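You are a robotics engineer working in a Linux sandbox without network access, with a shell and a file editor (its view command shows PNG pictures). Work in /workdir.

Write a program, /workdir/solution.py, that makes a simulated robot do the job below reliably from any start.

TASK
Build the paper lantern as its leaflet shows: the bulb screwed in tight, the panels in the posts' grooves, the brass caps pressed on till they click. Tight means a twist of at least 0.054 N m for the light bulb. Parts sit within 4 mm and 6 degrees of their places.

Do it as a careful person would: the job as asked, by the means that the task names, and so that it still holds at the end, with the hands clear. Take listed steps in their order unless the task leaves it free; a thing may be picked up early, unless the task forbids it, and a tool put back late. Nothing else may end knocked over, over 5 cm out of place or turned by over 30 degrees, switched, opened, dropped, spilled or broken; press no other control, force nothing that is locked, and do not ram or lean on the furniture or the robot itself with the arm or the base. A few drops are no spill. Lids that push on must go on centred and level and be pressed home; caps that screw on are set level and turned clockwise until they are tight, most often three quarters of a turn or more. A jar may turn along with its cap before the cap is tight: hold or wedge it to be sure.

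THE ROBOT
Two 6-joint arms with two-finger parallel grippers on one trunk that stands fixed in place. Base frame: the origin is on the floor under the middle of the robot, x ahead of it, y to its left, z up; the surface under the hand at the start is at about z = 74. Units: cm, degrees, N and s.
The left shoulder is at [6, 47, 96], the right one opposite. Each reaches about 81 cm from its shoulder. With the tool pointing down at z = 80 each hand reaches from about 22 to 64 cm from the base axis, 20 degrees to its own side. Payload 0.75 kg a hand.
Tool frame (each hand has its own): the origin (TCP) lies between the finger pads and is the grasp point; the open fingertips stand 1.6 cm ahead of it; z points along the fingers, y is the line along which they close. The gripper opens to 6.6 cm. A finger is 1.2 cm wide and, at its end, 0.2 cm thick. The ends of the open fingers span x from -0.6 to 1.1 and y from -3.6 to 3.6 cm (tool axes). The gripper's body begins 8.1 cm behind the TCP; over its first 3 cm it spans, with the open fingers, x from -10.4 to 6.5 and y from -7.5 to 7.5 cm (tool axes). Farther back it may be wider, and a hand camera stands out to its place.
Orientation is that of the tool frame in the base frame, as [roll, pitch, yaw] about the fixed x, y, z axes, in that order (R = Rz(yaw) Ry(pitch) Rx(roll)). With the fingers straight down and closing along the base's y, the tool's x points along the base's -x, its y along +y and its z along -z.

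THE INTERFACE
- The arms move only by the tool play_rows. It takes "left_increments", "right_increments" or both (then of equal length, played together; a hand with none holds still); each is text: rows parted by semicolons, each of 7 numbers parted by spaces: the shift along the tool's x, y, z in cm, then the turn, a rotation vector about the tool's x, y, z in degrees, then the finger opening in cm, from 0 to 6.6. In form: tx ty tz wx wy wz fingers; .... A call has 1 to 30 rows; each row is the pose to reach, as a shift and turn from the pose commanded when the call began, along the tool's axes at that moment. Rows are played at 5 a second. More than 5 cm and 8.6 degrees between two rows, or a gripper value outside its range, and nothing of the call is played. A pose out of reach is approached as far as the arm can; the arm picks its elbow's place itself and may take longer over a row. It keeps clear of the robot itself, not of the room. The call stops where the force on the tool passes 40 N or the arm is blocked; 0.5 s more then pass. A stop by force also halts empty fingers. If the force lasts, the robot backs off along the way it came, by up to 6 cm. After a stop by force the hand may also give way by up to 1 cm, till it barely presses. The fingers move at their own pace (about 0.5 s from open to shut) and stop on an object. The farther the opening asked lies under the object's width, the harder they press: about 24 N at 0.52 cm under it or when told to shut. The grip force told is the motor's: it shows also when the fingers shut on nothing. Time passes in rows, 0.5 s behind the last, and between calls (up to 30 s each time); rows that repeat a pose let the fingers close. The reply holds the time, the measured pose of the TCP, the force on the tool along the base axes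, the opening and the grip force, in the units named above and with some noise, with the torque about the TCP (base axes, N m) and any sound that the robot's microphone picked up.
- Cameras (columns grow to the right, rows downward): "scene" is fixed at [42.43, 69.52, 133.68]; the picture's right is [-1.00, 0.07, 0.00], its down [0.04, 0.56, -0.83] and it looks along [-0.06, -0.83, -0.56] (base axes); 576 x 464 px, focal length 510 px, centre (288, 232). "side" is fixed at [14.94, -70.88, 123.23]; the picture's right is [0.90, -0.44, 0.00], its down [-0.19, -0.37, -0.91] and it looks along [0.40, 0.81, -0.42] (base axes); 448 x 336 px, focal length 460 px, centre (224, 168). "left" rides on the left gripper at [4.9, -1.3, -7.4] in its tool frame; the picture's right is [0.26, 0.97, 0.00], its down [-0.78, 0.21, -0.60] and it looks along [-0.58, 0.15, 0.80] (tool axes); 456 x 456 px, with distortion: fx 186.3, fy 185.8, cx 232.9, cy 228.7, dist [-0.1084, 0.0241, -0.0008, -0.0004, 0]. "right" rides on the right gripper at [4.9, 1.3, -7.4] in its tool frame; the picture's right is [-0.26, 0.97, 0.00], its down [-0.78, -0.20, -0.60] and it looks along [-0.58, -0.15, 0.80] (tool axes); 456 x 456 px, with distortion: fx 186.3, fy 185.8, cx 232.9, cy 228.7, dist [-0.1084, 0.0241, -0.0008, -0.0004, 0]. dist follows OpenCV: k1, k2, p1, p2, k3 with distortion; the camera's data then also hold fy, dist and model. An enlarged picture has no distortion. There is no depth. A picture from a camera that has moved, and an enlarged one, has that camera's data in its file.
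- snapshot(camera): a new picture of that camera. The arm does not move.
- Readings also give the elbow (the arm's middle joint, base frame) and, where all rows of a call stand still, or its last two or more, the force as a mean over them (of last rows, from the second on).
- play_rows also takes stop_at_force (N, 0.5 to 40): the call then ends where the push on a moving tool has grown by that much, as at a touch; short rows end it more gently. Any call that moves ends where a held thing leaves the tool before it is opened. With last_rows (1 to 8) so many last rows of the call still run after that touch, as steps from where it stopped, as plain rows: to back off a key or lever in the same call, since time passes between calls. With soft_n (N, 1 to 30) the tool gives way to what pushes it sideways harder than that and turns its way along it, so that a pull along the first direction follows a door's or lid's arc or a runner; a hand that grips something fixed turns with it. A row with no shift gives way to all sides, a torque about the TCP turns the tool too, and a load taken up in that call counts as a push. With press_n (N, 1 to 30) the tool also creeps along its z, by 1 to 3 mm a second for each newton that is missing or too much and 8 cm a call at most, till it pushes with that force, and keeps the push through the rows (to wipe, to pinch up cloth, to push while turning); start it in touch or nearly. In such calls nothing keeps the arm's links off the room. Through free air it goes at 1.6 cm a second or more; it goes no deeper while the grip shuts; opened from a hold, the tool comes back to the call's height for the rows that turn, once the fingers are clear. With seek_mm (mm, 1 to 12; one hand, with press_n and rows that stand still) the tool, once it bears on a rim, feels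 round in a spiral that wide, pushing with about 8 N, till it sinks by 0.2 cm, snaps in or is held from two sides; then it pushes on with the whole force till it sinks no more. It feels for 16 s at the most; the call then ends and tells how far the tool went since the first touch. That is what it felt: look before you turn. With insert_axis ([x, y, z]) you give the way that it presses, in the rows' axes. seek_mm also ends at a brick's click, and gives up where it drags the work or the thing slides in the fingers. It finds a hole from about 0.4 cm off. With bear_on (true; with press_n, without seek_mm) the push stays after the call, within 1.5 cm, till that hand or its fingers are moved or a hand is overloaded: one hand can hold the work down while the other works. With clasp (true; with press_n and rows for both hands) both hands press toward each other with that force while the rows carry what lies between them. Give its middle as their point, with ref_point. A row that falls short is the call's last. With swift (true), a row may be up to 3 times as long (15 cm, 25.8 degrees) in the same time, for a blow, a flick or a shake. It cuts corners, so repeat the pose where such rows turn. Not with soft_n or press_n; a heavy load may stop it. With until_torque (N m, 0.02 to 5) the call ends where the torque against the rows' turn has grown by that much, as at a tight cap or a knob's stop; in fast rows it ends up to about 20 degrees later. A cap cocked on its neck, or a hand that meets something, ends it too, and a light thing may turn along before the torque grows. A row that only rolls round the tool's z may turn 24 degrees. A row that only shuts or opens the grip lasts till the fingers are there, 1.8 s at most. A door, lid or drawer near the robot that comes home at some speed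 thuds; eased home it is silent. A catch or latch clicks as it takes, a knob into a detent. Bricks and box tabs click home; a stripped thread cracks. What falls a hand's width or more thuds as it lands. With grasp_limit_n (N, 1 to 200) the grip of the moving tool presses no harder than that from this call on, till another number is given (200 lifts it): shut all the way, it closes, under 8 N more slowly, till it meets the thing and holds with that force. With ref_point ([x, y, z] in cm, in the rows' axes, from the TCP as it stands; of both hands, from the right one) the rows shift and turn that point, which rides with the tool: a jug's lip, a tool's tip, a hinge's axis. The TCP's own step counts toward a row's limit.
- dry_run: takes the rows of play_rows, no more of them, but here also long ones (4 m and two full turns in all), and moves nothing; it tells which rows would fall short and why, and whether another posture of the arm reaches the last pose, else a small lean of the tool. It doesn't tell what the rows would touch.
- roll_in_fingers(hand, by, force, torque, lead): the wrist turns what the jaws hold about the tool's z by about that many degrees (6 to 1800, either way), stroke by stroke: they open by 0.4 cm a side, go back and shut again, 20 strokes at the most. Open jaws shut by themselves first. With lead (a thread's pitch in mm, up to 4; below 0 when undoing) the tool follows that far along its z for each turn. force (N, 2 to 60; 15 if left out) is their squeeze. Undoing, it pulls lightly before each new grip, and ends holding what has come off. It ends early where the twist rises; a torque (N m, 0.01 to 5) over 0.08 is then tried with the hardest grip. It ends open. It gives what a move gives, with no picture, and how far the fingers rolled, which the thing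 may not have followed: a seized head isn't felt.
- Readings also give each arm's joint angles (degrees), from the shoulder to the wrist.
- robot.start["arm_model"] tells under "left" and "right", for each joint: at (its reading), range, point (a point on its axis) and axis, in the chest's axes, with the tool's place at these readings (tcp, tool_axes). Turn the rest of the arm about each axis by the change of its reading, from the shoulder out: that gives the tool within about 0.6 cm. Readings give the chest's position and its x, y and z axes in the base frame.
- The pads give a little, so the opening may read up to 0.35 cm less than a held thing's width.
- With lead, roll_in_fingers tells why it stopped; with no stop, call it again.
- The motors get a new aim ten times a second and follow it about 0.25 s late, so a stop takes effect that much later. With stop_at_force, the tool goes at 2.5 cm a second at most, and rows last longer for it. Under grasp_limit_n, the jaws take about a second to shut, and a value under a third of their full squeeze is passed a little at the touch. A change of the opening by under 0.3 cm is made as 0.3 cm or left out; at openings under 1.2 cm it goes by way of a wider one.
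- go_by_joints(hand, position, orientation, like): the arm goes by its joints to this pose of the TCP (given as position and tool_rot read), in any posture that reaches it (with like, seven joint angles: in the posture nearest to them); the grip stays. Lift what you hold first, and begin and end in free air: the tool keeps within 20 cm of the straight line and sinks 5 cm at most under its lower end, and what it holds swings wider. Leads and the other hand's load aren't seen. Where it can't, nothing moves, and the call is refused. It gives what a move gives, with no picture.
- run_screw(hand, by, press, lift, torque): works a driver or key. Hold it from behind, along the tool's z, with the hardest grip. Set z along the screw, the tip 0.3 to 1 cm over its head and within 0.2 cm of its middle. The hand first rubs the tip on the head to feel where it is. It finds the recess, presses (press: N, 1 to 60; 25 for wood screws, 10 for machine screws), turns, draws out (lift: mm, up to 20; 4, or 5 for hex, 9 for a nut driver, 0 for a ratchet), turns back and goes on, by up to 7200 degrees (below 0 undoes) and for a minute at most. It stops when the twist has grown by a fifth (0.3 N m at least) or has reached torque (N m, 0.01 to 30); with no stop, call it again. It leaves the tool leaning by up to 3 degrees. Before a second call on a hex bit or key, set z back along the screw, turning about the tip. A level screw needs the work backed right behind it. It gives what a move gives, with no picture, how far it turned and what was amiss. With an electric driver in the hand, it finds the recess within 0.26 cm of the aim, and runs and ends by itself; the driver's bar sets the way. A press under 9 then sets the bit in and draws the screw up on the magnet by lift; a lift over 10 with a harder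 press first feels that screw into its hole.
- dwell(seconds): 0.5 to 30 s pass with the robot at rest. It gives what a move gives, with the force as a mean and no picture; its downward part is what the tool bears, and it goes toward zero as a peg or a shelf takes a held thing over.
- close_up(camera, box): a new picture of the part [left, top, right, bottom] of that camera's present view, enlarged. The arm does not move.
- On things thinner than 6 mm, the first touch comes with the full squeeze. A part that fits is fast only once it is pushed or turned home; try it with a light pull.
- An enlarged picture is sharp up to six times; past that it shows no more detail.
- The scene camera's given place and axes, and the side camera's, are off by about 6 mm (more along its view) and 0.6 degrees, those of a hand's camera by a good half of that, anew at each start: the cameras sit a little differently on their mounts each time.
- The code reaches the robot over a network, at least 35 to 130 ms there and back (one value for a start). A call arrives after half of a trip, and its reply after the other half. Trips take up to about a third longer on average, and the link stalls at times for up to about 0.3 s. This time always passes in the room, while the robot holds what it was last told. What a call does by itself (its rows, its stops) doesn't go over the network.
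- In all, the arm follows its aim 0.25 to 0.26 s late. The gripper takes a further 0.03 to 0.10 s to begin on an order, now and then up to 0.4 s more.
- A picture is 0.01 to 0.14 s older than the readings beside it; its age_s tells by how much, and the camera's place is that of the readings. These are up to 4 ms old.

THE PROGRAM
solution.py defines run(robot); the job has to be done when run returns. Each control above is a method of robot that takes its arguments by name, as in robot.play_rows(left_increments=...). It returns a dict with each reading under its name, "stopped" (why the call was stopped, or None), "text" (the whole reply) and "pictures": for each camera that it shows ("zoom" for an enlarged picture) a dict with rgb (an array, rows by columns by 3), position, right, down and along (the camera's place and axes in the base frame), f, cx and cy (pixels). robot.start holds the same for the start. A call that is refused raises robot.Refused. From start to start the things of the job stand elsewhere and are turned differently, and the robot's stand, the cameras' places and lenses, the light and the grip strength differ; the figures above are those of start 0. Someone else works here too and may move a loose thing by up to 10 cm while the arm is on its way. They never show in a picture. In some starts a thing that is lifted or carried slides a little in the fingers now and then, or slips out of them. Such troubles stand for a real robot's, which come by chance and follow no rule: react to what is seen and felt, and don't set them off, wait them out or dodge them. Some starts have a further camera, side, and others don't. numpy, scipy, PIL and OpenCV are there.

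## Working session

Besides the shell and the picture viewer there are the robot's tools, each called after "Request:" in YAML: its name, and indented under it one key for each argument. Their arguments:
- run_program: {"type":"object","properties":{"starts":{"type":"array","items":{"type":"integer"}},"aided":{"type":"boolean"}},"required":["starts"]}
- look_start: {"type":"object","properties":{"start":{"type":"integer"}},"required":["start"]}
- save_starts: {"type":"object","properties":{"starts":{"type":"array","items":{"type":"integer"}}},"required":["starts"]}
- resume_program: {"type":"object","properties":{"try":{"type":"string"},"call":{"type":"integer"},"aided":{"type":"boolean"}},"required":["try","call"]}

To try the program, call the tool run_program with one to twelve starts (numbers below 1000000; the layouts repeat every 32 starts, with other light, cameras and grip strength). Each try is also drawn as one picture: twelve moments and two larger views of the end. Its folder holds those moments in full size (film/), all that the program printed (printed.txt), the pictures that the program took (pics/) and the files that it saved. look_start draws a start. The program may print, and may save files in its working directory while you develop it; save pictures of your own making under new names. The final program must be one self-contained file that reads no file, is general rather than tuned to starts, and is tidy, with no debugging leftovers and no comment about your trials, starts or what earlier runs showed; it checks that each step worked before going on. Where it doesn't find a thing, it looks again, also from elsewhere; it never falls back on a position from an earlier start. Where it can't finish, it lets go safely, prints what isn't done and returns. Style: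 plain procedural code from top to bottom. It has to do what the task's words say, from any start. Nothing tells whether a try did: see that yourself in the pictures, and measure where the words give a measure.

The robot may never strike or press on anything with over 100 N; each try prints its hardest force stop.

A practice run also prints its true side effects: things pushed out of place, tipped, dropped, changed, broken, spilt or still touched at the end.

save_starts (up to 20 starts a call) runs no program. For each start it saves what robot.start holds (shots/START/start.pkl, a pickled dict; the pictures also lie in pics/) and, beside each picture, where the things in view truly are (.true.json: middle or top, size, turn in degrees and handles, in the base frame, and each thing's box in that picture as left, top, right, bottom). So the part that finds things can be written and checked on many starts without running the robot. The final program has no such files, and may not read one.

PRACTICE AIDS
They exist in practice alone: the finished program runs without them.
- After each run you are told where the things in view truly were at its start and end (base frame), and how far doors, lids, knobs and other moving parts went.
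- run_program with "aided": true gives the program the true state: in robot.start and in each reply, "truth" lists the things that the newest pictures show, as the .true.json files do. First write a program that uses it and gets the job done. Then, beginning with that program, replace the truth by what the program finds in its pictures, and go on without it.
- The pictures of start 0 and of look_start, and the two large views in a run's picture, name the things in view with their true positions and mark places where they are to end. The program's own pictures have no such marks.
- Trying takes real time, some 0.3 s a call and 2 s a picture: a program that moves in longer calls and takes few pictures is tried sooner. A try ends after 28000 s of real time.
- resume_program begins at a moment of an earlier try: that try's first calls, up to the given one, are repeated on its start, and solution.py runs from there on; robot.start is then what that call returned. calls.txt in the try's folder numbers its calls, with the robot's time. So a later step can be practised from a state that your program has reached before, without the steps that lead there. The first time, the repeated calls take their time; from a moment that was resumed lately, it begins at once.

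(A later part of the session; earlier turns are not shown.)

```bash
cd /workdir && cat src/g_finding.py src/h_grips.py
```

```text
# ---------------------------------------------------------------- finding the parts: by colour, then by edges

KIT = ["base", "bulb", "frame"] + [f"{kind} {k}" for kind in ("post", "panel", "cap") for k in (1, 2, 3, 4)]
DARK, ORANGE, BRASS, PALE, WHITE, BARE = range(6)
BENCH = shift(*combinations(np.arange(23, 72, 0.5), np.arange(-62, 48, 0.5), [TABLE]))[:, :3, 3]
SLOTS = {"post rack": [shift(0, y, 0) for y in (-7.8, -2.6, 2.6, 7.8)],
         "panel rack": [flat_pose(x, 0, np.pi / 2, 0.4) for x in (-6, -2, 2, 6)]}
LYING = {"cap": shift(-1.35, 0, 0.85) @ turn_y(90 * DEG), "bulb": shift(-3.6, 0, 0.8) @ turn_y(79 * DEG)}


def grid_points(xs, ys, zs):
    return np.stack(combinations(xs, ys, zs), 1).astype(float)


def rim_points(x, y, z):
    points = grid_points(np.linspace(-x, x, 5), np.linspace(-y, y, 5), [z])
    return points[(np.abs(points[:, 0]) == x) | (np.abs(points[:, 1]) == y)]


def all_round(count, period=2 * np.pi):
    return np.arange(count) * period / count


def colour_pattern(kind):
    """How a part may rest on the table, and probes (points, colour, weight) that tell it by its colours.

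    The first probe's first point shows its colour however the part is turned.
    """
    if kind == "base":
        return turn_z(all_round(9, np.pi / 2)), [
            (grid_points([0, -0.8, 0.8], [0, -0.8, 0.8], [4]), PALE, 0.4), (rim_points(6.4, 6.4, 1.6), DARK, 0.7),
            (rim_points(8.8, 8.8, 1.2), DARK, -0.4)]
    if kind == "frame":
        return turn_z(all_round(18, np.pi)), [
            (grid_points([0, -2.5, 2.5], [0], [4]), DARK, 0.3), (rim_points(5.9, 5.9, 0.6), DARK, 0.8),
            (rim_points(7.8, 7.8, 0.5), DARK, -0.4), (grid_points([-2, 2], [-2.4, 0, 2.4], [0]), DARK, -0.25)]
    if kind == "post rack":
        return turn_z(np.arange(-12, 13, 3) * DEG), [
            (grid_points([0], [2.6, -2.6, 7.8, -7.8], [9, 3.5, 6, 12, 15]), ORANGE, 1.1),
            (grid_points([-2.4, 0, 2.4], [-10.4, -5.2, 0, 5.2, 10.4], [6, 14]), ORANGE, -0.5)]
    if kind == "panel rack":
        slots = [2, -2, 6, -6]
        return turn_z(np.arange(-12, 13, 3) * DEG), [
            (grid_points(slots, [0, -2.3, 2.3], [13.5]), ORANGE, 0.6),
            (grid_points(slots, [-4.6, 4.6], [4, 8, 12]), ORANGE, 0.7),
            (grid_points([-8, 0, 8], [-6.3, 6.3], [6, 15]), ORANGE, -0.4)]
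    if kind == "bulb":
        return turn_z(all_round(24)) @ LYING[kind], [
            (np.r_[grid_points([0], [0], [3.6, 2.3, 6.6]), grid_points([0], [-1.1, 1.1], [3.6, 5.6])], WHITE, 1.0),
            (np.r_[grid_points([0], [-2.7, 2.7], [2, 5.5]), grid_points([0], [0], [-1, 8.8])], WHITE, -0.6),
            (grid_points([0], [-1.3, 1.3], [0.4]), WHITE, -0.2)]
    return np.r_[turn_z(all_round(24)) @ LYING[kind], [np.eye(4)]], [
        (np.r_[grid_points([0], [0], [1.35, 0.4, 2.3]), grid_points([0], [-0.55, 0.55], [0.25, 1, 1.85])], BRASS, 1.1),
        (np.r_[grid_points([0], [-1.5, 1.5], [0.3, 1.3, 2.3]), grid_points([0], [0], [-0.9, 3.5])], BRASS, -0.6)]


def colour_layers(rgb):
    """Redness, yellowness and brightness, which shade changes little."""
    logs = np.log(cv2.GaussianBlur(rgb, (0, 0), 0.7).astype(np.float32) + 10)
    return np.array([logs[..., 0] - logs[..., 1], logs[..., 1] - logs[..., 2], logs.mean(2)])


def colour_maps(view):
    """For each colour of the kit, how much each pixel has it. They are judged against the wood of the table."""
    layers = colour_layers(view["rgb"])
    wood = (np.abs(layers[0] - 0.15) < 0.09) & (np.abs(layers[1] - 0.25) < 0.11) & (layers[2] > 4)
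    table = np.median(layers[:, wood], axis=1) if wood.mean() > 0.03 else np.array([0.15, 0.25, 4.8])
    red, yellow, bright = layers - table[:, None, None]

    def over(value, softness):
        return np.clip(0.5 + value / softness, 0, 1)

    pale = over(-0.045 - red, 0.05) * over(-0.04 - yellow, 0.07)
    return np.array([
        over(1.1 * red - yellow - 0.1, 0.06) * over(red + 0.125, 0.04) * over(0.07 - yellow, 0.1) * over(0.3 - bright, 0.4),
        over(red - 0.11, 0.07) * over(1.5 * red + 0.08 - yellow, 0.1) * over(yellow, 0.1),
        over(yellow - 1.5 * red - 0.15, 0.12) * over(yellow - 0.14, 0.1),
        pale * over(bright + 0.45, 0.3), pale * over(bright - 0.12, 0.25),
        over(0.07 - np.abs(red), 0.03) * over(0.11 - np.abs(yellow), 0.04)])


def colour_at(cell, view, colour, points):
    """How much of a colour the picture shows at points of the room; nothing where they lie outside it."""
    if "colours" not in view:
        view["colours"] = colour_maps(view)
    seen = apply(inverse(pose_of(cell, view["camera"])), points)
    pixels = np.clip(to_pixels(view, seen) + 0.5, 0, view["size"] - 1).astype(int)
    return view["colours"][colour, pixels[..., 1], pixels[..., 0]] * inside_picture(view, seen, 0)


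def colour_guesses(cell, view, kind, places):
    """Poses of a part at the places on the table, with how well each suits the picture's colours; best first."""
    rests, probes = colour_pattern(kind)
    places = places[colour_at(cell, view, probes[0][1], places + apply(rests[0], probes[0][0][0])) > 0.3]
    scores = np.array([sum(weight * colour_at(cell, view, colour, places[:, None] + apply(rest, points)).mean(1)
                           for points, colour, weight in probes) for rest in rests])
    rest, place = np.unravel_index(np.argsort(-scores.ravel())[:4000], scores.shape)
    return shift(*places[place].T) @ rests[rest], scores[rest, place], places[place]


def enter_part(cell, camera, name, pose):
    """Enters a part where a camera shows it, a rack with what stands in it. Gives the names to be measured."""
    middle = corners_of_shape(shape_of(name), pose).mean(0)
    axes = inverse(pose) @ shift(*middle)
    set_frame(cell, name, pose, doubt((8, 8, 0.02), (0.1, 0.1, 40), axes) + doubt(0.03, 2) * (kind_of(name) in LYING))
    rows = relation(cell, camera, name)[1]
    near = doubt((0.45, 0.45, 50), (200, 200, 2.5 if name in SLOTS else 8), axes)
    absorb(cell, rows, rows @ cell["doubt"] @ rows.T + PICTURE_DOUBT, np.linalg.inv(near))
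    if name not in SLOTS:
        return [name]
    names = [f"{name.split()[0]} {k + 1}" for k in range(4)]
    for member, place in zip(names, SLOTS[name]):
        set_frame(cell, member, place, standing_doubt(member), name)
    return names


def standing_doubt(name):
    """How a part may stand in its slot of a rack."""
    return doubt((0.15, 0.08, 0.03), (2, 0.15, 0.7)) if kind_of(name) == "panel" else doubt((0.08, 0.08, 0.03), (0.5, 0.5, 2))


def examine(cell, camera, name, guess):
    """Takes a close picture of a guess, and enters the part if its edges are there."""
    corners = corners_of_shape(shape_of(name), guess)
    if name in SLOTS:
        corners = np.r_[corners, corners + 15 * Z]
    view = take_view(cell, camera, round_about(corners, 1.8))
    places = grid_points(*[np.arange(-2, 2.1, 0.2) + value for value in corners.mean(0)[:2]], [TABLE])
    poses, scores, _ = colour_guesses(cell, view, kind_of(name), places)
    poses, best, best_quality = poses[scores > max(0.3, scores.max(initial=0) - 0.35)], None, 0.5
    for _ in range(1 if name in SLOTS else 7):
        if len(poses) == 0:
            break
        trial = copy_of(cell)
        qualities = [measure(trial, view, member) or 0 for member in enter_part(trial, camera, name, poses[0])]
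        quality = np.median(qualities)
        if quality > best_quality:
            best, best_quality = trial, quality
        poses = poses[np.trace(poses[:, :3, :3] @ poses[0, :3, :3].T, axis1=1, axis2=2) < 1 + 2 * np.cos(25 * DEG)]
    if best:
        cell.update(best)
    return best is not None


def free_places(cell, places, radius, without=()):
    """Which places on the table have no known thing within a radius."""
    poses, halves = box_list(GROUND[1:] + cell["scenery"] + loose_bodies(cell, without))
    local = ((places[:, None, None] + 1.2 * Z - poses[:, None, :3, 3]) @ poses[:, :3, :3])[:, :, 0]
    return np.linalg.norm(np.maximum(np.abs(local) - halves, 0), axis=2).min(1) > radius


def search_view(cell, camera, missing, places):
    """Looks for the missing parts in one camera's picture of these places. Gives those that are still missing."""
    view = take_view(cell, camera, places)
    missing = list(missing)
    for kind in dict.fromkeys(kind_of(name) for name in missing):
        poses, scores, spots = colour_guesses(cell, view, kind, places[free_places(cell, places, 0.5, missing)])
        left, misses = scores > 0.42, 0
        while left.any() and misses < 2 and kind in map(kind_of, missing):
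            best, name = np.argmax(left), next(name for name in missing if kind_of(name) == kind)
            if examine(cell, camera, name, poses[best]):
                missing.remove(name)
                set_scenery(cell)
            else:
                misses += 1
            left &= np.linalg.norm(spots - spots[best], axis=1) > (1.9 if kind == "cap" else 5)
    return missing


def in_sight(cell, camera, points):
    """Which points a camera sees, and not from too far."""
    pose = pose_of(cell, camera)
    seen = apply(inverse(pose), points)
    lens = cell["lenses"][camera]
    sighted = inside_picture(lens, seen, 20) & (np.linalg.norm(seen, axis=1) < lens["focal"][0] / 3.6)
    for body, boxes in screens(cell, camera, None):
        sighted &= ~blocked(apply(inverse(body), points), apply(inverse(body), pose[:3, 3]), boxes)
    return sighted


def find_parts(cell, missing, hands=HANDS, near=None, rounds=10):
    """Searches the table, or its part near a point, for parts. Gives those that were not found."""
    places = BENCH if near is None else BENCH[np.linalg.norm(BENCH - near, axis=1) < 16]
    samples = places[::37][free_places(cell, places[::37], 1, missing)] + Z
    unseen = np.ones(len(samples))
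    cameras = [camera for camera in cell["lenses"] if camera.split()[0] not in HANDS]
    cameras = cameras if near is None else [hands[0] + " camera"] + cameras
    for turn in range(len(cameras) + rounds):
        if not missing:
            break
        if turn < len(cameras):
            camera = cameras[turn]
        else:
            target = samples[cell["random"].choice(len(samples), p=unseen / unseen.sum())]
            options = [(hand, q) for hand in hands for q in viewpoints(cell, hand, target, (28, 48), 4, count=20)]
            if not options:
                continue
            hand, q = max(options, key=lambda option: unseen @ in_sight(
                imagine_at(cell, *option), option[0] + " camera", samples))
            if not travel(cell, hand, q, hold=1):
                continue
            camera = hand + " camera"
        sighted = in_sight(cell, camera, samples)
        if sighted.any():
            unseen[sighted] *= 0.15 if turn >= len(cameras) else 0.5
            missing = search_view(cell, camera, missing, places[cKDTree(samples[sighted]).query(places)[0] < 6])
    return missing


def set_scenery(cell):
    """Keeps the arms off what is no part of the job: the leaflets behind the kit and the other kits beside it."""
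    if not all(rack in cell["poses"] for rack in SLOTS):
        cell["scenery"], cell["ceiling"] = [], [(np.eye(4), np.array([((22, -90, 70), (90, 90, 93)),
                                                                       ((66, -90, 70), (90, 90, 108))], float))]
        return
    rack = pose_of(cell, "post rack")
    leaning = np.array([((0, -50, 0), (12, 70, 34))], float)
    cell["scenery"] = [(rack @ shift(33.7, 0, 0) @ turn_y(28 * DEG), leaning),
                       (rack @ shift(28, -120, 0) @ turn_y(28 * DEG), leaning),
                       (rack, np.array([((-9, -110, 0), (23, -43.5, 9.5)), ((-3.5, -110, 0), (21.5, -42.3, 2)),
                                        ((-2.9, -36.8, 0), (2.9, -32.25, 2.1)), ((2.5, 15.2, 0), (26, 38, 5.5)),
                                        ((-9, 32, 0), (34, 90, 12))], float))]
    cell["ceiling"] = []


# ---------------------------------------------------------------- ways to hold the parts
# A grip is a pose of the tool in the part's axes. A cap that is taken askew turns as the fingers
# shut, so each grip has a second pose for when it is held. Ease is the opposite of cost.

BACK, SPARE, LIFT = 4.5, 0.9, 4.5


def grip_set(kind, grips, cost, width, squeeze=200, held=None):
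    body = [(grips, np.concatenate([body_boxes(hand) for hand in HANDS]))]
    keep = gaps(body, box_list([(np.eye(4), SHAPES[kind]["boxes"])])) > 0.7
    return {"taken": grips[keep], "held": (grips if held is None else held)[keep], "cost": cost[keep],
            "width": (width + 0 * cost)[keep], "squeeze": squeeze}


def base_grips():
    azimuth, lean = combinations(all_round(24), np.arange(0, 46, 15) * DEG)
    low_edge = FINGER_TIP * np.cos(lean) + 0.6 * np.sin(lean)
    grips = shift(0, 0, BASE_TOP + 0.4 + low_edge) @ tool_turn(azimuth, lean) @ shift(-0.3, 0, 0)
    grips[:, :2, 3] -= 0.5 * grips[:, :2, 2]
    return grip_set("base", grips, (lean / (35 * DEG)) ** 2, 3.15)


def post_grips():
    height, azimuth, lean = combinations([8, 9.5, 11, 12.5, 14], all_round(4), np.arange(-60, 71, 10) * DEG)
    cost = ((height - 9) / 4) ** 2 + ((np.abs(lean) - 40 * DEG) / (30 * DEG)) ** 2 + 1.0 * (lean <= 0)
    return grip_set("post", shift(0, 0, height) @ tool_turn(azimuth, lean) @ shift(-0.3, 0, 0), cost, 1.6)


def panel_grips():
    along, azimuth, lean = combinations(np.arange(-3.75, 3.8, 0.75), all_round(2), np.arange(-70, 71, 10) * DEG)
    grips = turn_z(azimuth) @ shift(along, 0, PANEL_HEIGHT - 0.3) @ tool_turn(0, lean) @ shift(-0.3, 0, 0)
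    return grip_set("panel", grips, (along / 3.5) ** 2 + (lean / (60 * DEG)) ** 2 + 0.5 * (lean < -20 * DEG), 0.5)


def frame_grips():
    azimuth, lean = combinations(all_round(2), np.arange(-30, 61, 10) * DEG)
    grips = shift(0, 0, HANDLE_TOP - 0.6) @ tool_turn(azimuth, lean) @ shift(-0.3, 0, 0)
    return grip_set("frame", grips, ((lean - 15 * DEG) / (35 * DEG)) ** 2, 1.22)


def round_grips(kind, heights, skews, pull):
    """Grips all round a body of revolution; and, for one that lies, grips that are askew to it."""
    leans = np.arange(-130, 131, 10) * DEG
    height, azimuth, lean, skew = np.c_[combinations(heights, all_round(24), leans, [0]),
                                        combinations(heights, [0, np.pi], leans, np.array(skews) * DEG)]
    width = 2 * np.interp(height + 0.5, *SHAPES[kind]["profile"].T[::-1]) + 2 * np.abs(skew)
    return shift(0, 0, height), skew, tool_turn(azimuth, lean) @ shift(-0.3, 0, -pull), width


def cap_grips():
    middle, skew, grips, width = round_grips("cap", [1.3], [-105, -90, -75, -30, -15, 15, 30, 75, 90, 105], 0.95)
    endways = np.abs(skew) > 60 * DEG
    return grip_set("cap", middle @ turn_x(skew) @ grips, (wrap(skew, np.pi / 2) / (20 * DEG)) ** 2 + 2 * endways,
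                    np.where(endways, 2.7 + 0.4 * np.abs(np.cos(skew)), width),
                    held=middle @ turn_x(endways * np.sign(skew) * np.pi / 2) @ grips)


def bulb_grips():
    middle, skew, grips, width = round_grips("bulb", [1.0, 2.5, 3.9, 5.3], [-30, -15, 15, 30], 0.4)
    cost = (skew / (15 * DEG)) ** 2 + ((middle[:, 2, 3] - 4.8) / 2.5) ** 2
    return grip_set("bulb", middle @ turn_x(skew) @ grips, cost, width, 12)


GRIPS = {"base": base_grips(), "post": post_grips(), "panel": panel_grips(), "frame": frame_grips(),
         "cap": cap_grips(), "bulb": bulb_grips()}


def clearance(cell, hand, tools, opening, fixed):
    """The room that an arm has at these tool poses. The fingertips may come right down to the table."""
    base = shoulder(cell, hand)
    bodies = arm_bodies(hand, link_poses(base, posture(base, tools)), opening)
    lowered = np.concatenate([shift(0, 0, -0.8) @ fixed[0][:1], fixed[0][1:]]), fixed[1]
    return np.minimum(gaps(bodies[:-2], fixed, 2.0) - 0.5, gaps(bodies[-2:], lowered, 1.5))


def reach_ease(cell, hand, tools, rise):
    """How far from the limits of its joints an arm is at these tool poses, above them and behind them."""
    qs = posture(shoulder(cell, hand), np.array([tools, shift(0, 0, rise) @ tools, tools @ shift(0, 0, -BACK)]))
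    bend, lean = joint_room(qs).min(0) / DEG, np.arccos(np.clip(-tools[..., 2, 2], -1, 1)) / DEG
    return np.where((bend > 1) & (lean < 78), -(np.maximum(12 - bend, 0) / 8) ** 2 - (lean / 70) ** 4, -np.inf)


def ease(cell, hand, name, places, state, before, rise=LIFT, most=1200):
    """For each place of a part and each grip, how easily a hand comes and goes there, added to an ease before.

    Only the most promising are tried for room; with most = 0, what stands in the way is disregarded.
    """
    grips, widths = GRIPS[kind_of(name)][state], GRIPS[kind_of(name)]["width"]
    result = np.zeros((len(places), len(grips))) + before
    level = np.abs(places[:, 2, :3] @ grips[:, :3, 1].T) < 0.12
    place, grip = np.nonzero(np.isfinite(result) & level & (places[:, 2, :3] @ grips[:, :3, 2].T < -0.2))
    tools = places[place] @ grips[grip]
    score = result[place, grip] + reach_ease(cell, hand, tools, rise)
    best = np.flatnonzero(np.isfinite(score))
    best = best[np.argsort(-score[best])[:most or None]]
    fixed, free = room(cell, [name]), np.full(len(best), 1.5)
    for up, back in ((0, 0), (0, 0.5), (0, 1), (0.33, 0), (0.66, 0), (1, 0)):
        if most and len(best):
            passing = shift(0, 0, up * rise) @ tools[best] @ shift(0, 0, -back * BACK)
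            free = np.minimum(free, clearance(cell, hand, passing, widths[grip[best]] + SPARE * (up == 0), fixed))
            best, free = best[free > 0.2], free[free > 0.2]
    result[:] = -np.inf
    result[place[best], grip[best]] = score[best] - (np.maximum(1.2 - free, 0) / 0.6) ** 2
    return result


def ease_of_taking(cell, hand, name):
    return ease(cell, hand, name, pose_of(cell, name)[None], "taken", -GRIPS[kind_of(name)]["cost"])[0]


def best_move(cell, name, places, costs=0, rise=LIFT):
    """The easiest way to carry a part to one of the places: its ease, the hand, the grip's and the place's index."""
    moves = []
    for hand in HANDS:
        before = ease_of_taking(cell, hand, name) - np.reshape(costs, (-1, 1))
        scores = ease(cell, hand, name, places, "held", before, rise)
        place, grip = np.unravel_index(np.argmax(scores), scores.shape)
        moves.append((scores[place, grip], hand, grip, place))
    return max(moves, key=lambda move: move[0])


# ---------------------------------------------------------------- where the parts belong, in the base's axes

GROOVE_TOP = POST_TOP - BASE_TOP
OVER_PINS = GROOVE_TOP + 2.6
BULB_TIGHT = 3.04


def post_place(corner):
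    """A post at a corner, its grooves facing its neighbours."""
    return shift(*PITCH * CORNERS[corner], HOLE_FLOOR) @ turn_z(np.pi + corner * np.pi / 2)


def panel_place(side, flip=0, along=0, across=0, height=0, swing=0, end=1):
    """A panel on a side. One of its ends is shifted toward its post and outward; the other swings out."""
    return (turn_z(side * np.pi / 2) @ shift(end * (PANEL_HALF + along), PITCH + across, BASE_TOP + height)
            @ turn_z(-end * swing) @ shift(-end * PANEL_HALF, 0, 0) @ turn_z(flip * np.pi))


# In the leaflet's order: for each seat of a kind, the poses at which a hand may let go of the part.
GOALS = {"bulb": [shift(0, 0, SOCKET_TOP - 0.9) @ turn_z(all_round(24))],
         "post": [post_place(corner)[None] for corner in range(4)],
         "panel": [panel_place(side, np.arange(6) % 2, height=np.repeat([0, 2, 4], 2)) for side in range(4)],
         "frame": [shift(0, 0, POST_TOP) @ turn_z(all_round(4))],
         "cap": [shift(x, y, POST_TOP + PLATE) @ turn_z(all_round(24)) for x, y in PITCH * CORNERS]}
RISE = {"base": LIFT, "bulb": LIFT, "post": LIFT, "panel": OVER_PINS, "frame": LIFT, "cap": 3.0}


def seat(cell, local):
    """Carries a pose, or a stack of them, from the base's axes to the room's."""
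    return pose_of(cell, "base") @ local


def drop_costs(goals):
    return goals[:, 2, 3] - goals[0, 2, 3]
```

```bash
cd /workdir && cat src/i_handling.py src/k_site.py src/l_job.py
```

```text
# ---------------------------------------------------------------- taking, carrying and letting go

WEIGHT = {"base": 4.0, "frame": 1.0}
RELAY_COST = 3.5
TABLE_EDGE = -8.0
RESTS = {"cap": np.r_[turn_z(all_round(12)) @ LYING["cap"], turn_z(all_round(12))],
         "bulb": turn_z(all_round(12)) @ LYING["bulb"], "frame": turn_z(all_round(12)), "base": turn_z(all_round(12))}


def go_to(cell, hand, tool, **options):
    """Brings the tool to a pose through free air, with the other arm out of the way."""
    q = posture(shoulder(cell, hand), tool)
    make_room(cell, hand, [q])
    insist(travel(cell, hand, q, **options) or (
        travel(cell, OTHER[hand], PARKED[OTHER[hand]]) and travel(cell, hand, q, **options)), "no free way")


def widest_opening(cell, hand, name, tool, width):
    """An opening that leaves the fingers as much room outside as inside."""
    spares = np.arange(SPARE, 2.3, 0.2)
    free = clearance(cell, hand, np.array([tool] * len(spares)), width + spares, room(cell, [name]))
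    return min(6.6, width + spares[np.argmax(np.minimum(free + 0.1, spares / 2) + 0.05 * spares)])


def reach_for(cell, hand, name, grip, width):
    """Looks at a part once more from close by and puts the open fingers round it."""
    planned = pose_of(cell, name) @ grip
    go_to(cell, hand, planned @ shift(0, 0, -BACK), opening=widest_opening(cell, hand, name, planned, width), hold=1)
    seen = sharpen(cell, name, hand, [grip[:3, 3]], 0.12, [name], rounds=3)[name]
    if not seen and cell["parents"][name] is None:
        lose(cell, name)
    insist(seen, f"{name} is not where it was")
    tool = pose_of(cell, name) @ grip
    insist(np.linalg.norm(tool[:3, 3] - planned[:3, 3]) < 1.5, f"{name} has moved")
    make_room(cell, hand, [posture(shoulder(cell, hand), tool)])
    settle(cell, hand, tool @ shift(0, 0, -2.8), 0.25)
    settle(cell, hand, tool, 0.2, tries=2)


def take_hold(cell, hand, name, grip):
    holding, arm = GRIPS[kind_of(name)], cell["arms"][hand]
    taken, held, width = (holding[key][grip] for key in ("taken", "held", "width"))
    reach_for(cell, hand, name, taken, width)
    tool = pose_of(cell, name) @ taken
    set_fingers(cell, hand, 0, grasp_limit_n=holding["squeeze"])
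    miss = to_twist(inverse(pose_of(cell, hand)) @ tool) * (1, 0, 1, 0, 1, 0)
    cell["taken from"][name] = cell["poses"][name], cell["parents"][name]
    set_frame(cell, name, from_twist(miss) @ inverse(held), doubt(0.01, 0.1), hand)
    loosen(cell, name, slide_doubt(cell, name, 0.15, 2))
    if kind_of(name) in LYING:
        askew = max(abs(held[2, 1]), abs(taken[2, 1] - held[2, 1]))
        loosen(cell, name, doubt(0.03, (2, 2, 4 + 30 * askew * (askew < 0.7)), held))
    arm.update(holds=name, lift=WEIGHT.get(name, 0))


def pick_up(cell, hand, name, grip):
    take_hold(cell, hand, name, grip)
    go_straight(cell, hand, shift(0, 0, LIFT) @ pose_of(cell, hand), 1.2)


def let_go(cell, hand, pose, covariance, parent=None):
    """Opens the fingers and draws back. The part is taken to be at this pose."""
    arm = cell["arms"][hand]
    name, tool = arm["holds"], pose_of(cell, hand)
    arm.update(holds=None, lift=0)
    set_frame(cell, name, pose, covariance, parent)
    set_fingers(cell, hand, widest_opening(cell, hand, name, tool, arm["width"] + 0.2))
    go_straight(cell, hand, tool @ shift(0, 0, -BACK))


def tool_for(cell, hand, place):
    """The tool's pose that brings the held part to a place."""
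    return place @ inverse(cell["poses"][cell["arms"][hand]["holds"]])


def bring_over(cell, hand, place, rise=LIFT):
    go_to(cell, hand, tool_for(cell, hand, shift(0, 0, rise) @ place), hold=1)
    make_room(cell, hand, [posture(shoulder(cell, hand), tool_for(cell, hand, place))])


def hover(cell, hand, place, tolerance=0.2, tries=3):
    """Brings the held part to a place in free air."""
    settle(cell, hand, tool_for(cell, hand, place), tolerance, cell["poses"][cell["arms"][hand]["holds"]][:3, 3], tries)


def ease_in(cell, hand, *steps, pace=0.8):
    """Goes on through places of the held part, each with the force that it exerts if it is held up there."""
    return push(cell, hand, [(tool_for(cell, hand, place), force) for place, force in steps], pace)


def line_up(cell, hand, onto, points, tolerance, others=()):
    """Looks at the held part, and at what it goes onto, till some points of it are known well against that.

    Where the cameras at hand do not suffice, the other hand comes to look.
    """
    name = cell["arms"][hand]["holds"]
    loosen(cell, name, slide_doubt(cell, name, 0.15, 3))
    if onto:
        loosen(cell, "base", doubt((0.1, 0.1, 0), (0, 0, 0.7)))
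    names = [onto] * bool(onto) + list(others) + [name]
    seen = sharpen(cell, name, onto, points, tolerance, names)
    if not seen[name]:
        loosen(cell, name, slide_doubt(cell, name, 0.5, 20))
    if not seen[name] or point_doubt(cell, onto, name, points) > 2 * tolerance:
        working = grown(arm_at(cell, hand, joints(cell, hand)), 5)
        again = sharpen(cell, name, onto, points, tolerance, names, OTHER[hand], working, 3)
        insist(seen[name] or again[name], f"{name} is not seen in the hand")


def put_down(cell, hand, place):
    name = cell["arms"][hand]["holds"]
    bring_over(cell, hand, place)
    line_up(cell, hand, None, [(0, 0, 0)], 0.2)
    hover(cell, hand, shift(0, 0, 1.2) @ place, 0.3)
    ease_in(cell, hand, (place, -(1 + cell["arms"][hand]["lift"]) * Z))
    let_go(cell, hand, place, resting_doubt(name, place, 0.4, 6))
    sharpen(cell, name, hand, [(0, 0, 0)], 0.15, [name], rounds=2)


def table_spots(cell, step):
    """Points of the table before the leaflets that things may be put on."""
    return apply(pose_of(cell, "post rack"), grid_points(np.arange(-5, 27, step), np.arange(-39, 9, step), [0]))


def resting_places(cell, name, count=14):
    """Poses at which a part may be put down, at spots that are well clear of everything."""
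    spots = cell["random"].permutation(table_spots(cell, 1.5))
    fixed = box_list(cell["scenery"] + loose_bodies(cell, [name]) + cell["reserved"])
    free = np.minimum(gaps([(shift(*spots.T), np.array([block(0.1, 0.1, 0, 3)]))], fixed, 12.0), 12)
    size = np.linalg.norm(corners_of_shape(shape_of(name), RESTS[kind_of(name)][0])[:, :2], axis=1).max()
    chosen = []
    for spot in spots[np.argsort(-np.minimum(free, size + 4.5), kind="stable")][:max(30, (free > size + 1.5).sum())]:
        if len(chosen) < count and all(np.linalg.norm(spot - other) > 4 for other in chosen):
            chosen.append(spot)
    places = (shift(*np.array(chosen).T)[:, None] @ RESTS[kind_of(name)]).reshape(-1, 4, 4)
    return places[gaps([(places, shape_of(name)["boxes"])], fixed) > 1.2]


def onward_ease(cell, name, places, goals):
    """How easily a part could be carried from each of the places to one of the goals."""
    kind, result = kind_of(name), np.full(len(places), -30.0)
    for hand in HANDS:
        at_goal = ease(cell, hand, name, goals, "held", -GRIPS[kind]["cost"], RISE[kind], 4000).max(0)
        result = np.maximum(result, ease(cell, hand, name, places, "taken", at_goal, most=4000).max(1))
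    return result


def best_relay(cell, name, goals, later):
    """The best move to a place on the table, from where the part can be brought to a goal in a later cell."""
    places = resting_places(cell, name)
    if len(places) == 0:
        return -np.inf, None, None, None
    score, hand, grip, place = best_move(cell, name, places, RELAY_COST - onward_ease(later, name, places, goals))
    return score, hand, grip, places[place]


def locate(cell, name):
    insist(name in cell["poses"] or not find_parts(cell, [name], near=cell["lost"][name]), f"{name} is not found")


def fetch(cell, name, goals):
    """Takes a part so that it can be brought to one of the goals, if need be by way of a place on the table.

    Gives the hand that has it and the goal's index.
    """
    kind = kind_of(name)
    for _ in range(3):
        locate(cell, name)
        hand = holder_of(cell, name)
        if hand:
            tools = tool_for(cell, hand, goals)
            tight = clearance(cell, hand, tools, cell["arms"][hand]["width"] + SPARE, room(cell)) < 0.1
            return hand, np.argmax(np.maximum(reach_ease(cell, hand, tools, RISE[kind]), -9) - drop_costs(goals) - 20 * tight)
        score, hand, grip, goal = best_move(cell, name, goals, drop_costs(goals), RISE[kind])
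        relay = best_relay(cell, name, goals, cell) if score < -1.5 * RELAY_COST and kind in RESTS else (-np.inf,)
        insist(max(score, relay[0]) > -np.inf, f"{name} is out of reach")
        if score >= relay[0]:
            pick_up(cell, hand, name, grip)
            return hand, goal
        pick_up(cell, relay[1], name, relay[2])
        put_down(cell, relay[1], relay[3])
    raise RuntimeError(f"{name} cannot be brought to its place")


# ---------------------------------------------------------------- a site where the arms can build
# The base seldom lies where all its sides can be reached, so it is moved first, and what is in the way before it.

def imagine_built(cell, site, kind):
    """The cell as it will be, with the base at a site, when the parts of a kind have their turn."""
    trial = copy_of(cell)
    trial["poses"]["base"] = site
    for earlier in list(GOALS)[:list(GOALS).index(kind)]:
        for name, goals in zip(parts(cell, earlier), GOALS[earlier]):
            trial["poses"][name], trial["parents"][name] = goals[0], "base"
    return trial


def fitting_ease(cell, kind, sites, most):
    """For each site, how easily the posts or the panels get there, each to the seat that suits it."""
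    names = parts(cell, kind)
    table = np.full((len(names), 4, len(sites)), -30.0)
    for hand in HANDS:
        taking = np.array([ease_of_taking(cell, hand, name) for name in names])
        tried = np.where((taking >= np.sort(taking)[:, -60:-59]) & np.isfinite(taking), 0, -np.inf).max(0)
        for k, goals in enumerate(GOALS[kind]):
            goals = goals if most else goals[:2]
            costs = np.tile(drop_costs(goals), len(sites))[:, None]
            there = ease(cell, hand, names[0], (sites[:, None] @ goals).reshape(-1, 4, 4), "held", tried - costs, RISE[kind], most)
            there = there.reshape(len(sites), len(goals), -1).max(1)
            table[:, k] = np.maximum(table[:, k], (taking[:, None] + there).max(2))
    return np.max([table[range(len(names)), order].sum(0) for order in itertools.permutations(range(4), len(names))], 0)


def distances_to(cell, name, sites):
    return gaps([(sites, SHAPES["base"]["boxes"])], box_list([(pose_of(cell, name), shape_of(name)["boxes"])]))


def best_taking(cell, name):
    return max(ease_of_taking(cell, hand, name).max() for hand in HANDS)


def in_the_way(cell, site):
    """The loose parts that lie on a site, or that could no longer be taken with the lantern standing there."""
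    return [name for name in parts(cell, "frame", "bulb", "cap") if distances_to(cell, name, site[None])[0] < 0.8 or (
        best_taking(imagine_built(cell, site, kind_of(name)), name) < min(-6, best_taking(cell, name) - 2))]


def site_ease(cell, site):
    clear = copy_of(cell)
    moved = in_the_way(cell, site)
    result = sum(max(best_taking(cell, name), -60) - RELAY_COST for name in moved)
    for name in moved:
        del clear["poses"][name]
    for name in parts(clear, "frame", "cap"):
        result += max(best_taking(imagine_built(clear, site, kind_of(name)), name), -60) / 2
    if not np.allclose(site, pose_of(cell, "base")):
        result += max(best_move(clear, "base", site @ turn_z(all_round(4)))[0], -2 * RELAY_COST) - RELAY_COST
    over = site @ shift(0, 0, BULB_TIGHT + 6.5)
    result -= 60 * (max(free_stroke(imagine_built(clear, site, "bulb"), hand, over)[0] for hand in HANDS) < 50 * DEG)
    return result + sum(fitting_ease(imagine_built(clear, site, kind), kind, site[None], 1200)[0] for kind in ("post", "panel"))


def choose_site(cell):
    rack = pose_of(cell, "post rack")
    sites = (shift(*table_spots(cell, 1.5).T)[:, None] @ turn_z(all_round(6, np.pi / 2))).reshape(-1, 4, 4)
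    fixed = box_list(cell["scenery"] + loose_bodies(cell, parts(cell, *RESTS)))
    on_table = apply(inverse(rack) @ sites, np.c_[7 * CORNERS, np.zeros(4)])[..., 0].min(1) > TABLE_EDGE
    sites = np.r_[[pose_of(cell, "base")], sites[on_table & (gaps([(sites, SHAPES["base"]["boxes"])], fixed) > 0.9)]]
    upright = sites @ shift(0, 0, BULB_TIGHT + 5.5)
    scores = np.max([reach_ease(cell, hand, upright[:, None] @ tool_turn(all_round(3), 0), 1).max(1) for hand in HANDS], 0)
    sites, scores = sites[np.isfinite(scores)], scores[np.isfinite(scores)]
    for name in parts(cell, "frame", "bulb", "cap"):
        distance = distances_to(cell, name, sites)
        scores -= np.clip((4 - distance) / 3, 0, 1) * (RELAY_COST if best_taking(cell, name) > -np.inf else 30)
    unbuilt = imagine_built(cell, shift(0, 0, -50), "panel")
    scores += np.concatenate([fitting_ease(unbuilt, "panel", sites[k:k + 200], 0) for k in range(0, len(sites), 200)])
    scores += RELAY_COST * np.isclose(sites, pose_of(cell, "base")).all((1, 2))
    tried = []
    while len(tried) < 8 and np.isfinite(scores).any():
        site = sites[np.argmax(scores)]
        tried.append(site)
        turns = np.abs(wrap(heading(sites[:, :3, 0]) - heading(site[:3, 0]), np.pi / 2))
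        scores[np.linalg.norm(sites[:, :2, 3] - site[:2, 3], axis=1) + 10 * turns < 4] = -np.inf
    insist(tried, "there is no site within reach")
    return max(tried, key=lambda site: site_ease(cell, site))


def clear_site(cell, site):
    cell["reserved"] = [(site, np.array([block(10, 10, 0, 20)], float))]
    for _ in range(8):
        for name in list(cell["lost"]):
            locate(cell, name)
        moves = [(best_relay(cell, name, site @ np.concatenate(GOALS[kind_of(name)]), imagine_built(cell, site, kind_of(name))), name)
                 for name in in_the_way(cell, site)]
        if not moves:
            return
        (score, hand, grip, place), name = max(moves, key=lambda move: move[0][0])
        insist(score > -np.inf, f"{name} cannot be moved out of the way")
        pick_up(cell, hand, name, grip)
        put_down(cell, hand, place)


def set_base(cell, site):
    """Clears the site and puts the base there."""
    clear_site(cell, site)
    cell["reserved"], goals = [], site @ turn_z(all_round(4))
    for _ in range(3):
        misses = np.linalg.norm(apply(goals, (7, 7, 0)) - apply(pose_of(cell, "base"), (7, 7, 0)), axis=1)
        if misses.min() < 1.0 and np.linalg.norm(site[:3, 3] - pose_of(cell, "base")[:3, 3]) < 0.7:
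            return
        hand, k = fetch(cell, "base", goals)
        put_down(cell, hand, goals[k])
        locate(cell, "base")


# ---------------------------------------------------------------- the job

SETTERS = {"bulb": set_bulb, "post": set_post, "panel": set_panel, "frame": set_top_frame, "cap": set_cap}


def park(cell):
    for hand in HANDS:
        travel(cell, hand, PARKED[hand], opening=None if cell["arms"][hand]["holds"] else 6.6)


def next_pair(cell, kind):
    """Which part to fit next and where, so that the others can still be fitted; seats far from the arms come first."""
    names = [name for name in KIT if kind_of(name) == kind and name not in cell["fitted"].values()]
    seats = [k for k in range(len(GOALS[kind])) if (kind, k) not in cell["fitted"]]
    for name in names:
        if name in cell["poses"] and holder_of(cell, name):
            return name, cell["bound for"]
        locate(cell, name)
    goals = [seat(cell, local) for local in GOALS[kind]]
    moves = {(name, k): best_move(cell, name, goals[k], drop_costs(goals[k]), RISE[kind]) for name in names for k in seats}
    floor = -3 * RELAY_COST if kind in RESTS else -40
    pairs = max((list(zip(names, order)) for order in itertools.permutations(seats)),
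                key=lambda pairs: sum(max(moves[pair][0], floor) for pair in pairs))
    name, cell["bound for"] = max(pairs, key=lambda pair: max(moves[pair][0], -100) / 3 + np.linalg.norm(
        goals[pair[1]][0, :2, 3] - SHOULDER[moves[pair][1]][:2, 3]) * (kind == "post"))
    return name, cell["bound for"]


def is_seated(cell, name, k):
    """Looks whether a part that has been let go of is at its seat."""
    kind = kind_of(name)
    points = shape_of(name)["boxes"][0]
    seen = sharpen(cell, name, "base", points, 0.1, ["base", name])[name] or sharpen(
        cell, name, "base", points, 0.1, ["base", name], min(HANDS, key=lambda hand: np.linalg.norm(
            pose_of(cell, hand)[:3, 3] - pose_of(cell, name)[:3, 3])))[name]
    offset = inverse(seat(cell, GOALS[kind][k][0])) @ pose_of(cell, name)
    return bool(seen) and np.linalg.norm(offset[:3, 3]) < (0.7 if kind in LYING else 0.4) and offset[2, 2] > np.cos(10 * DEG)


def fit_next(cell, kind):
    name, k = next_pair(cell, kind)
    SETTERS[kind](cell, name, k)
    insist(is_seated(cell, name, k), f"{name} is not at its seat")
    cell["fitted"][kind, k] = name


def back_off(cell):
    """Opens empty hands and takes the hands out of close quarters."""
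    for hand in HANDS:
        arm, tool = cell["arms"][hand], pose_of(cell, hand)
        if gaps(arm_at(cell, hand, joints(cell, hand)[None]), room(cell))[0] < 1:
            if not arm["holds"]:
                set_fingers(cell, hand, min(6.6, max(arm["opening"], arm["width"] + 1.2)))
            go_straight(cell, hand, shift(0, 0, 2) @ tool if arm["holds"] else tool @ shift(0, 0, -3))


def persist(cell, step, *arguments):
    """Does a step, and begins it again where it meets trouble. Gives what the step gives."""
    for attempt in range(5):
        try:
            if attempt:
                back_off(cell)
            return step(cell, *arguments)
        except RuntimeError as trouble:
            print(f"Trouble: {trouble}.")
    raise RuntimeError("a step has failed again and again")


def build(cell, done):
    for hand in HANDS:
        restate_aim(cell, hand)
    set_scenery(cell)
    park(cell)
    survey(cell)
    persist(cell, set_base, choose_site(cell))
    for kind, seats in GOALS.items():
        for _ in seats:
            persist(cell, fit_next, kind)
            if kind == "cap":
                persist(cell, press_cap, list(cell["fitted"].values())[-1])
        if kind == "bulb":
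            persist(cell, screw_bulb)
        done.append(kind)


def give_up(cell):
    """Puts what a hand still holds back where it came from."""
    for hand in HANDS:
        name = cell["arms"][hand]["holds"]
        if name:
            pose, parent = cell["taken from"][name]
            put_down(cell, hand, pose_of(cell, parent) @ pose)


def run(robot):
    cell, done = start_cell(robot), []
    for stage, arguments in ((build, [done]), (give_up, []), (back_off, []), (park, [])):
        try:
            stage(cell, *arguments)
        except (RuntimeError, robot.Refused) as trouble:
            print(f"Stopped: {trouble}.")
    left = [kind for kind in GOALS if kind not in done]
    print("Not done: " + ", ".join(left) + "." if left else "The lantern is built.")
```

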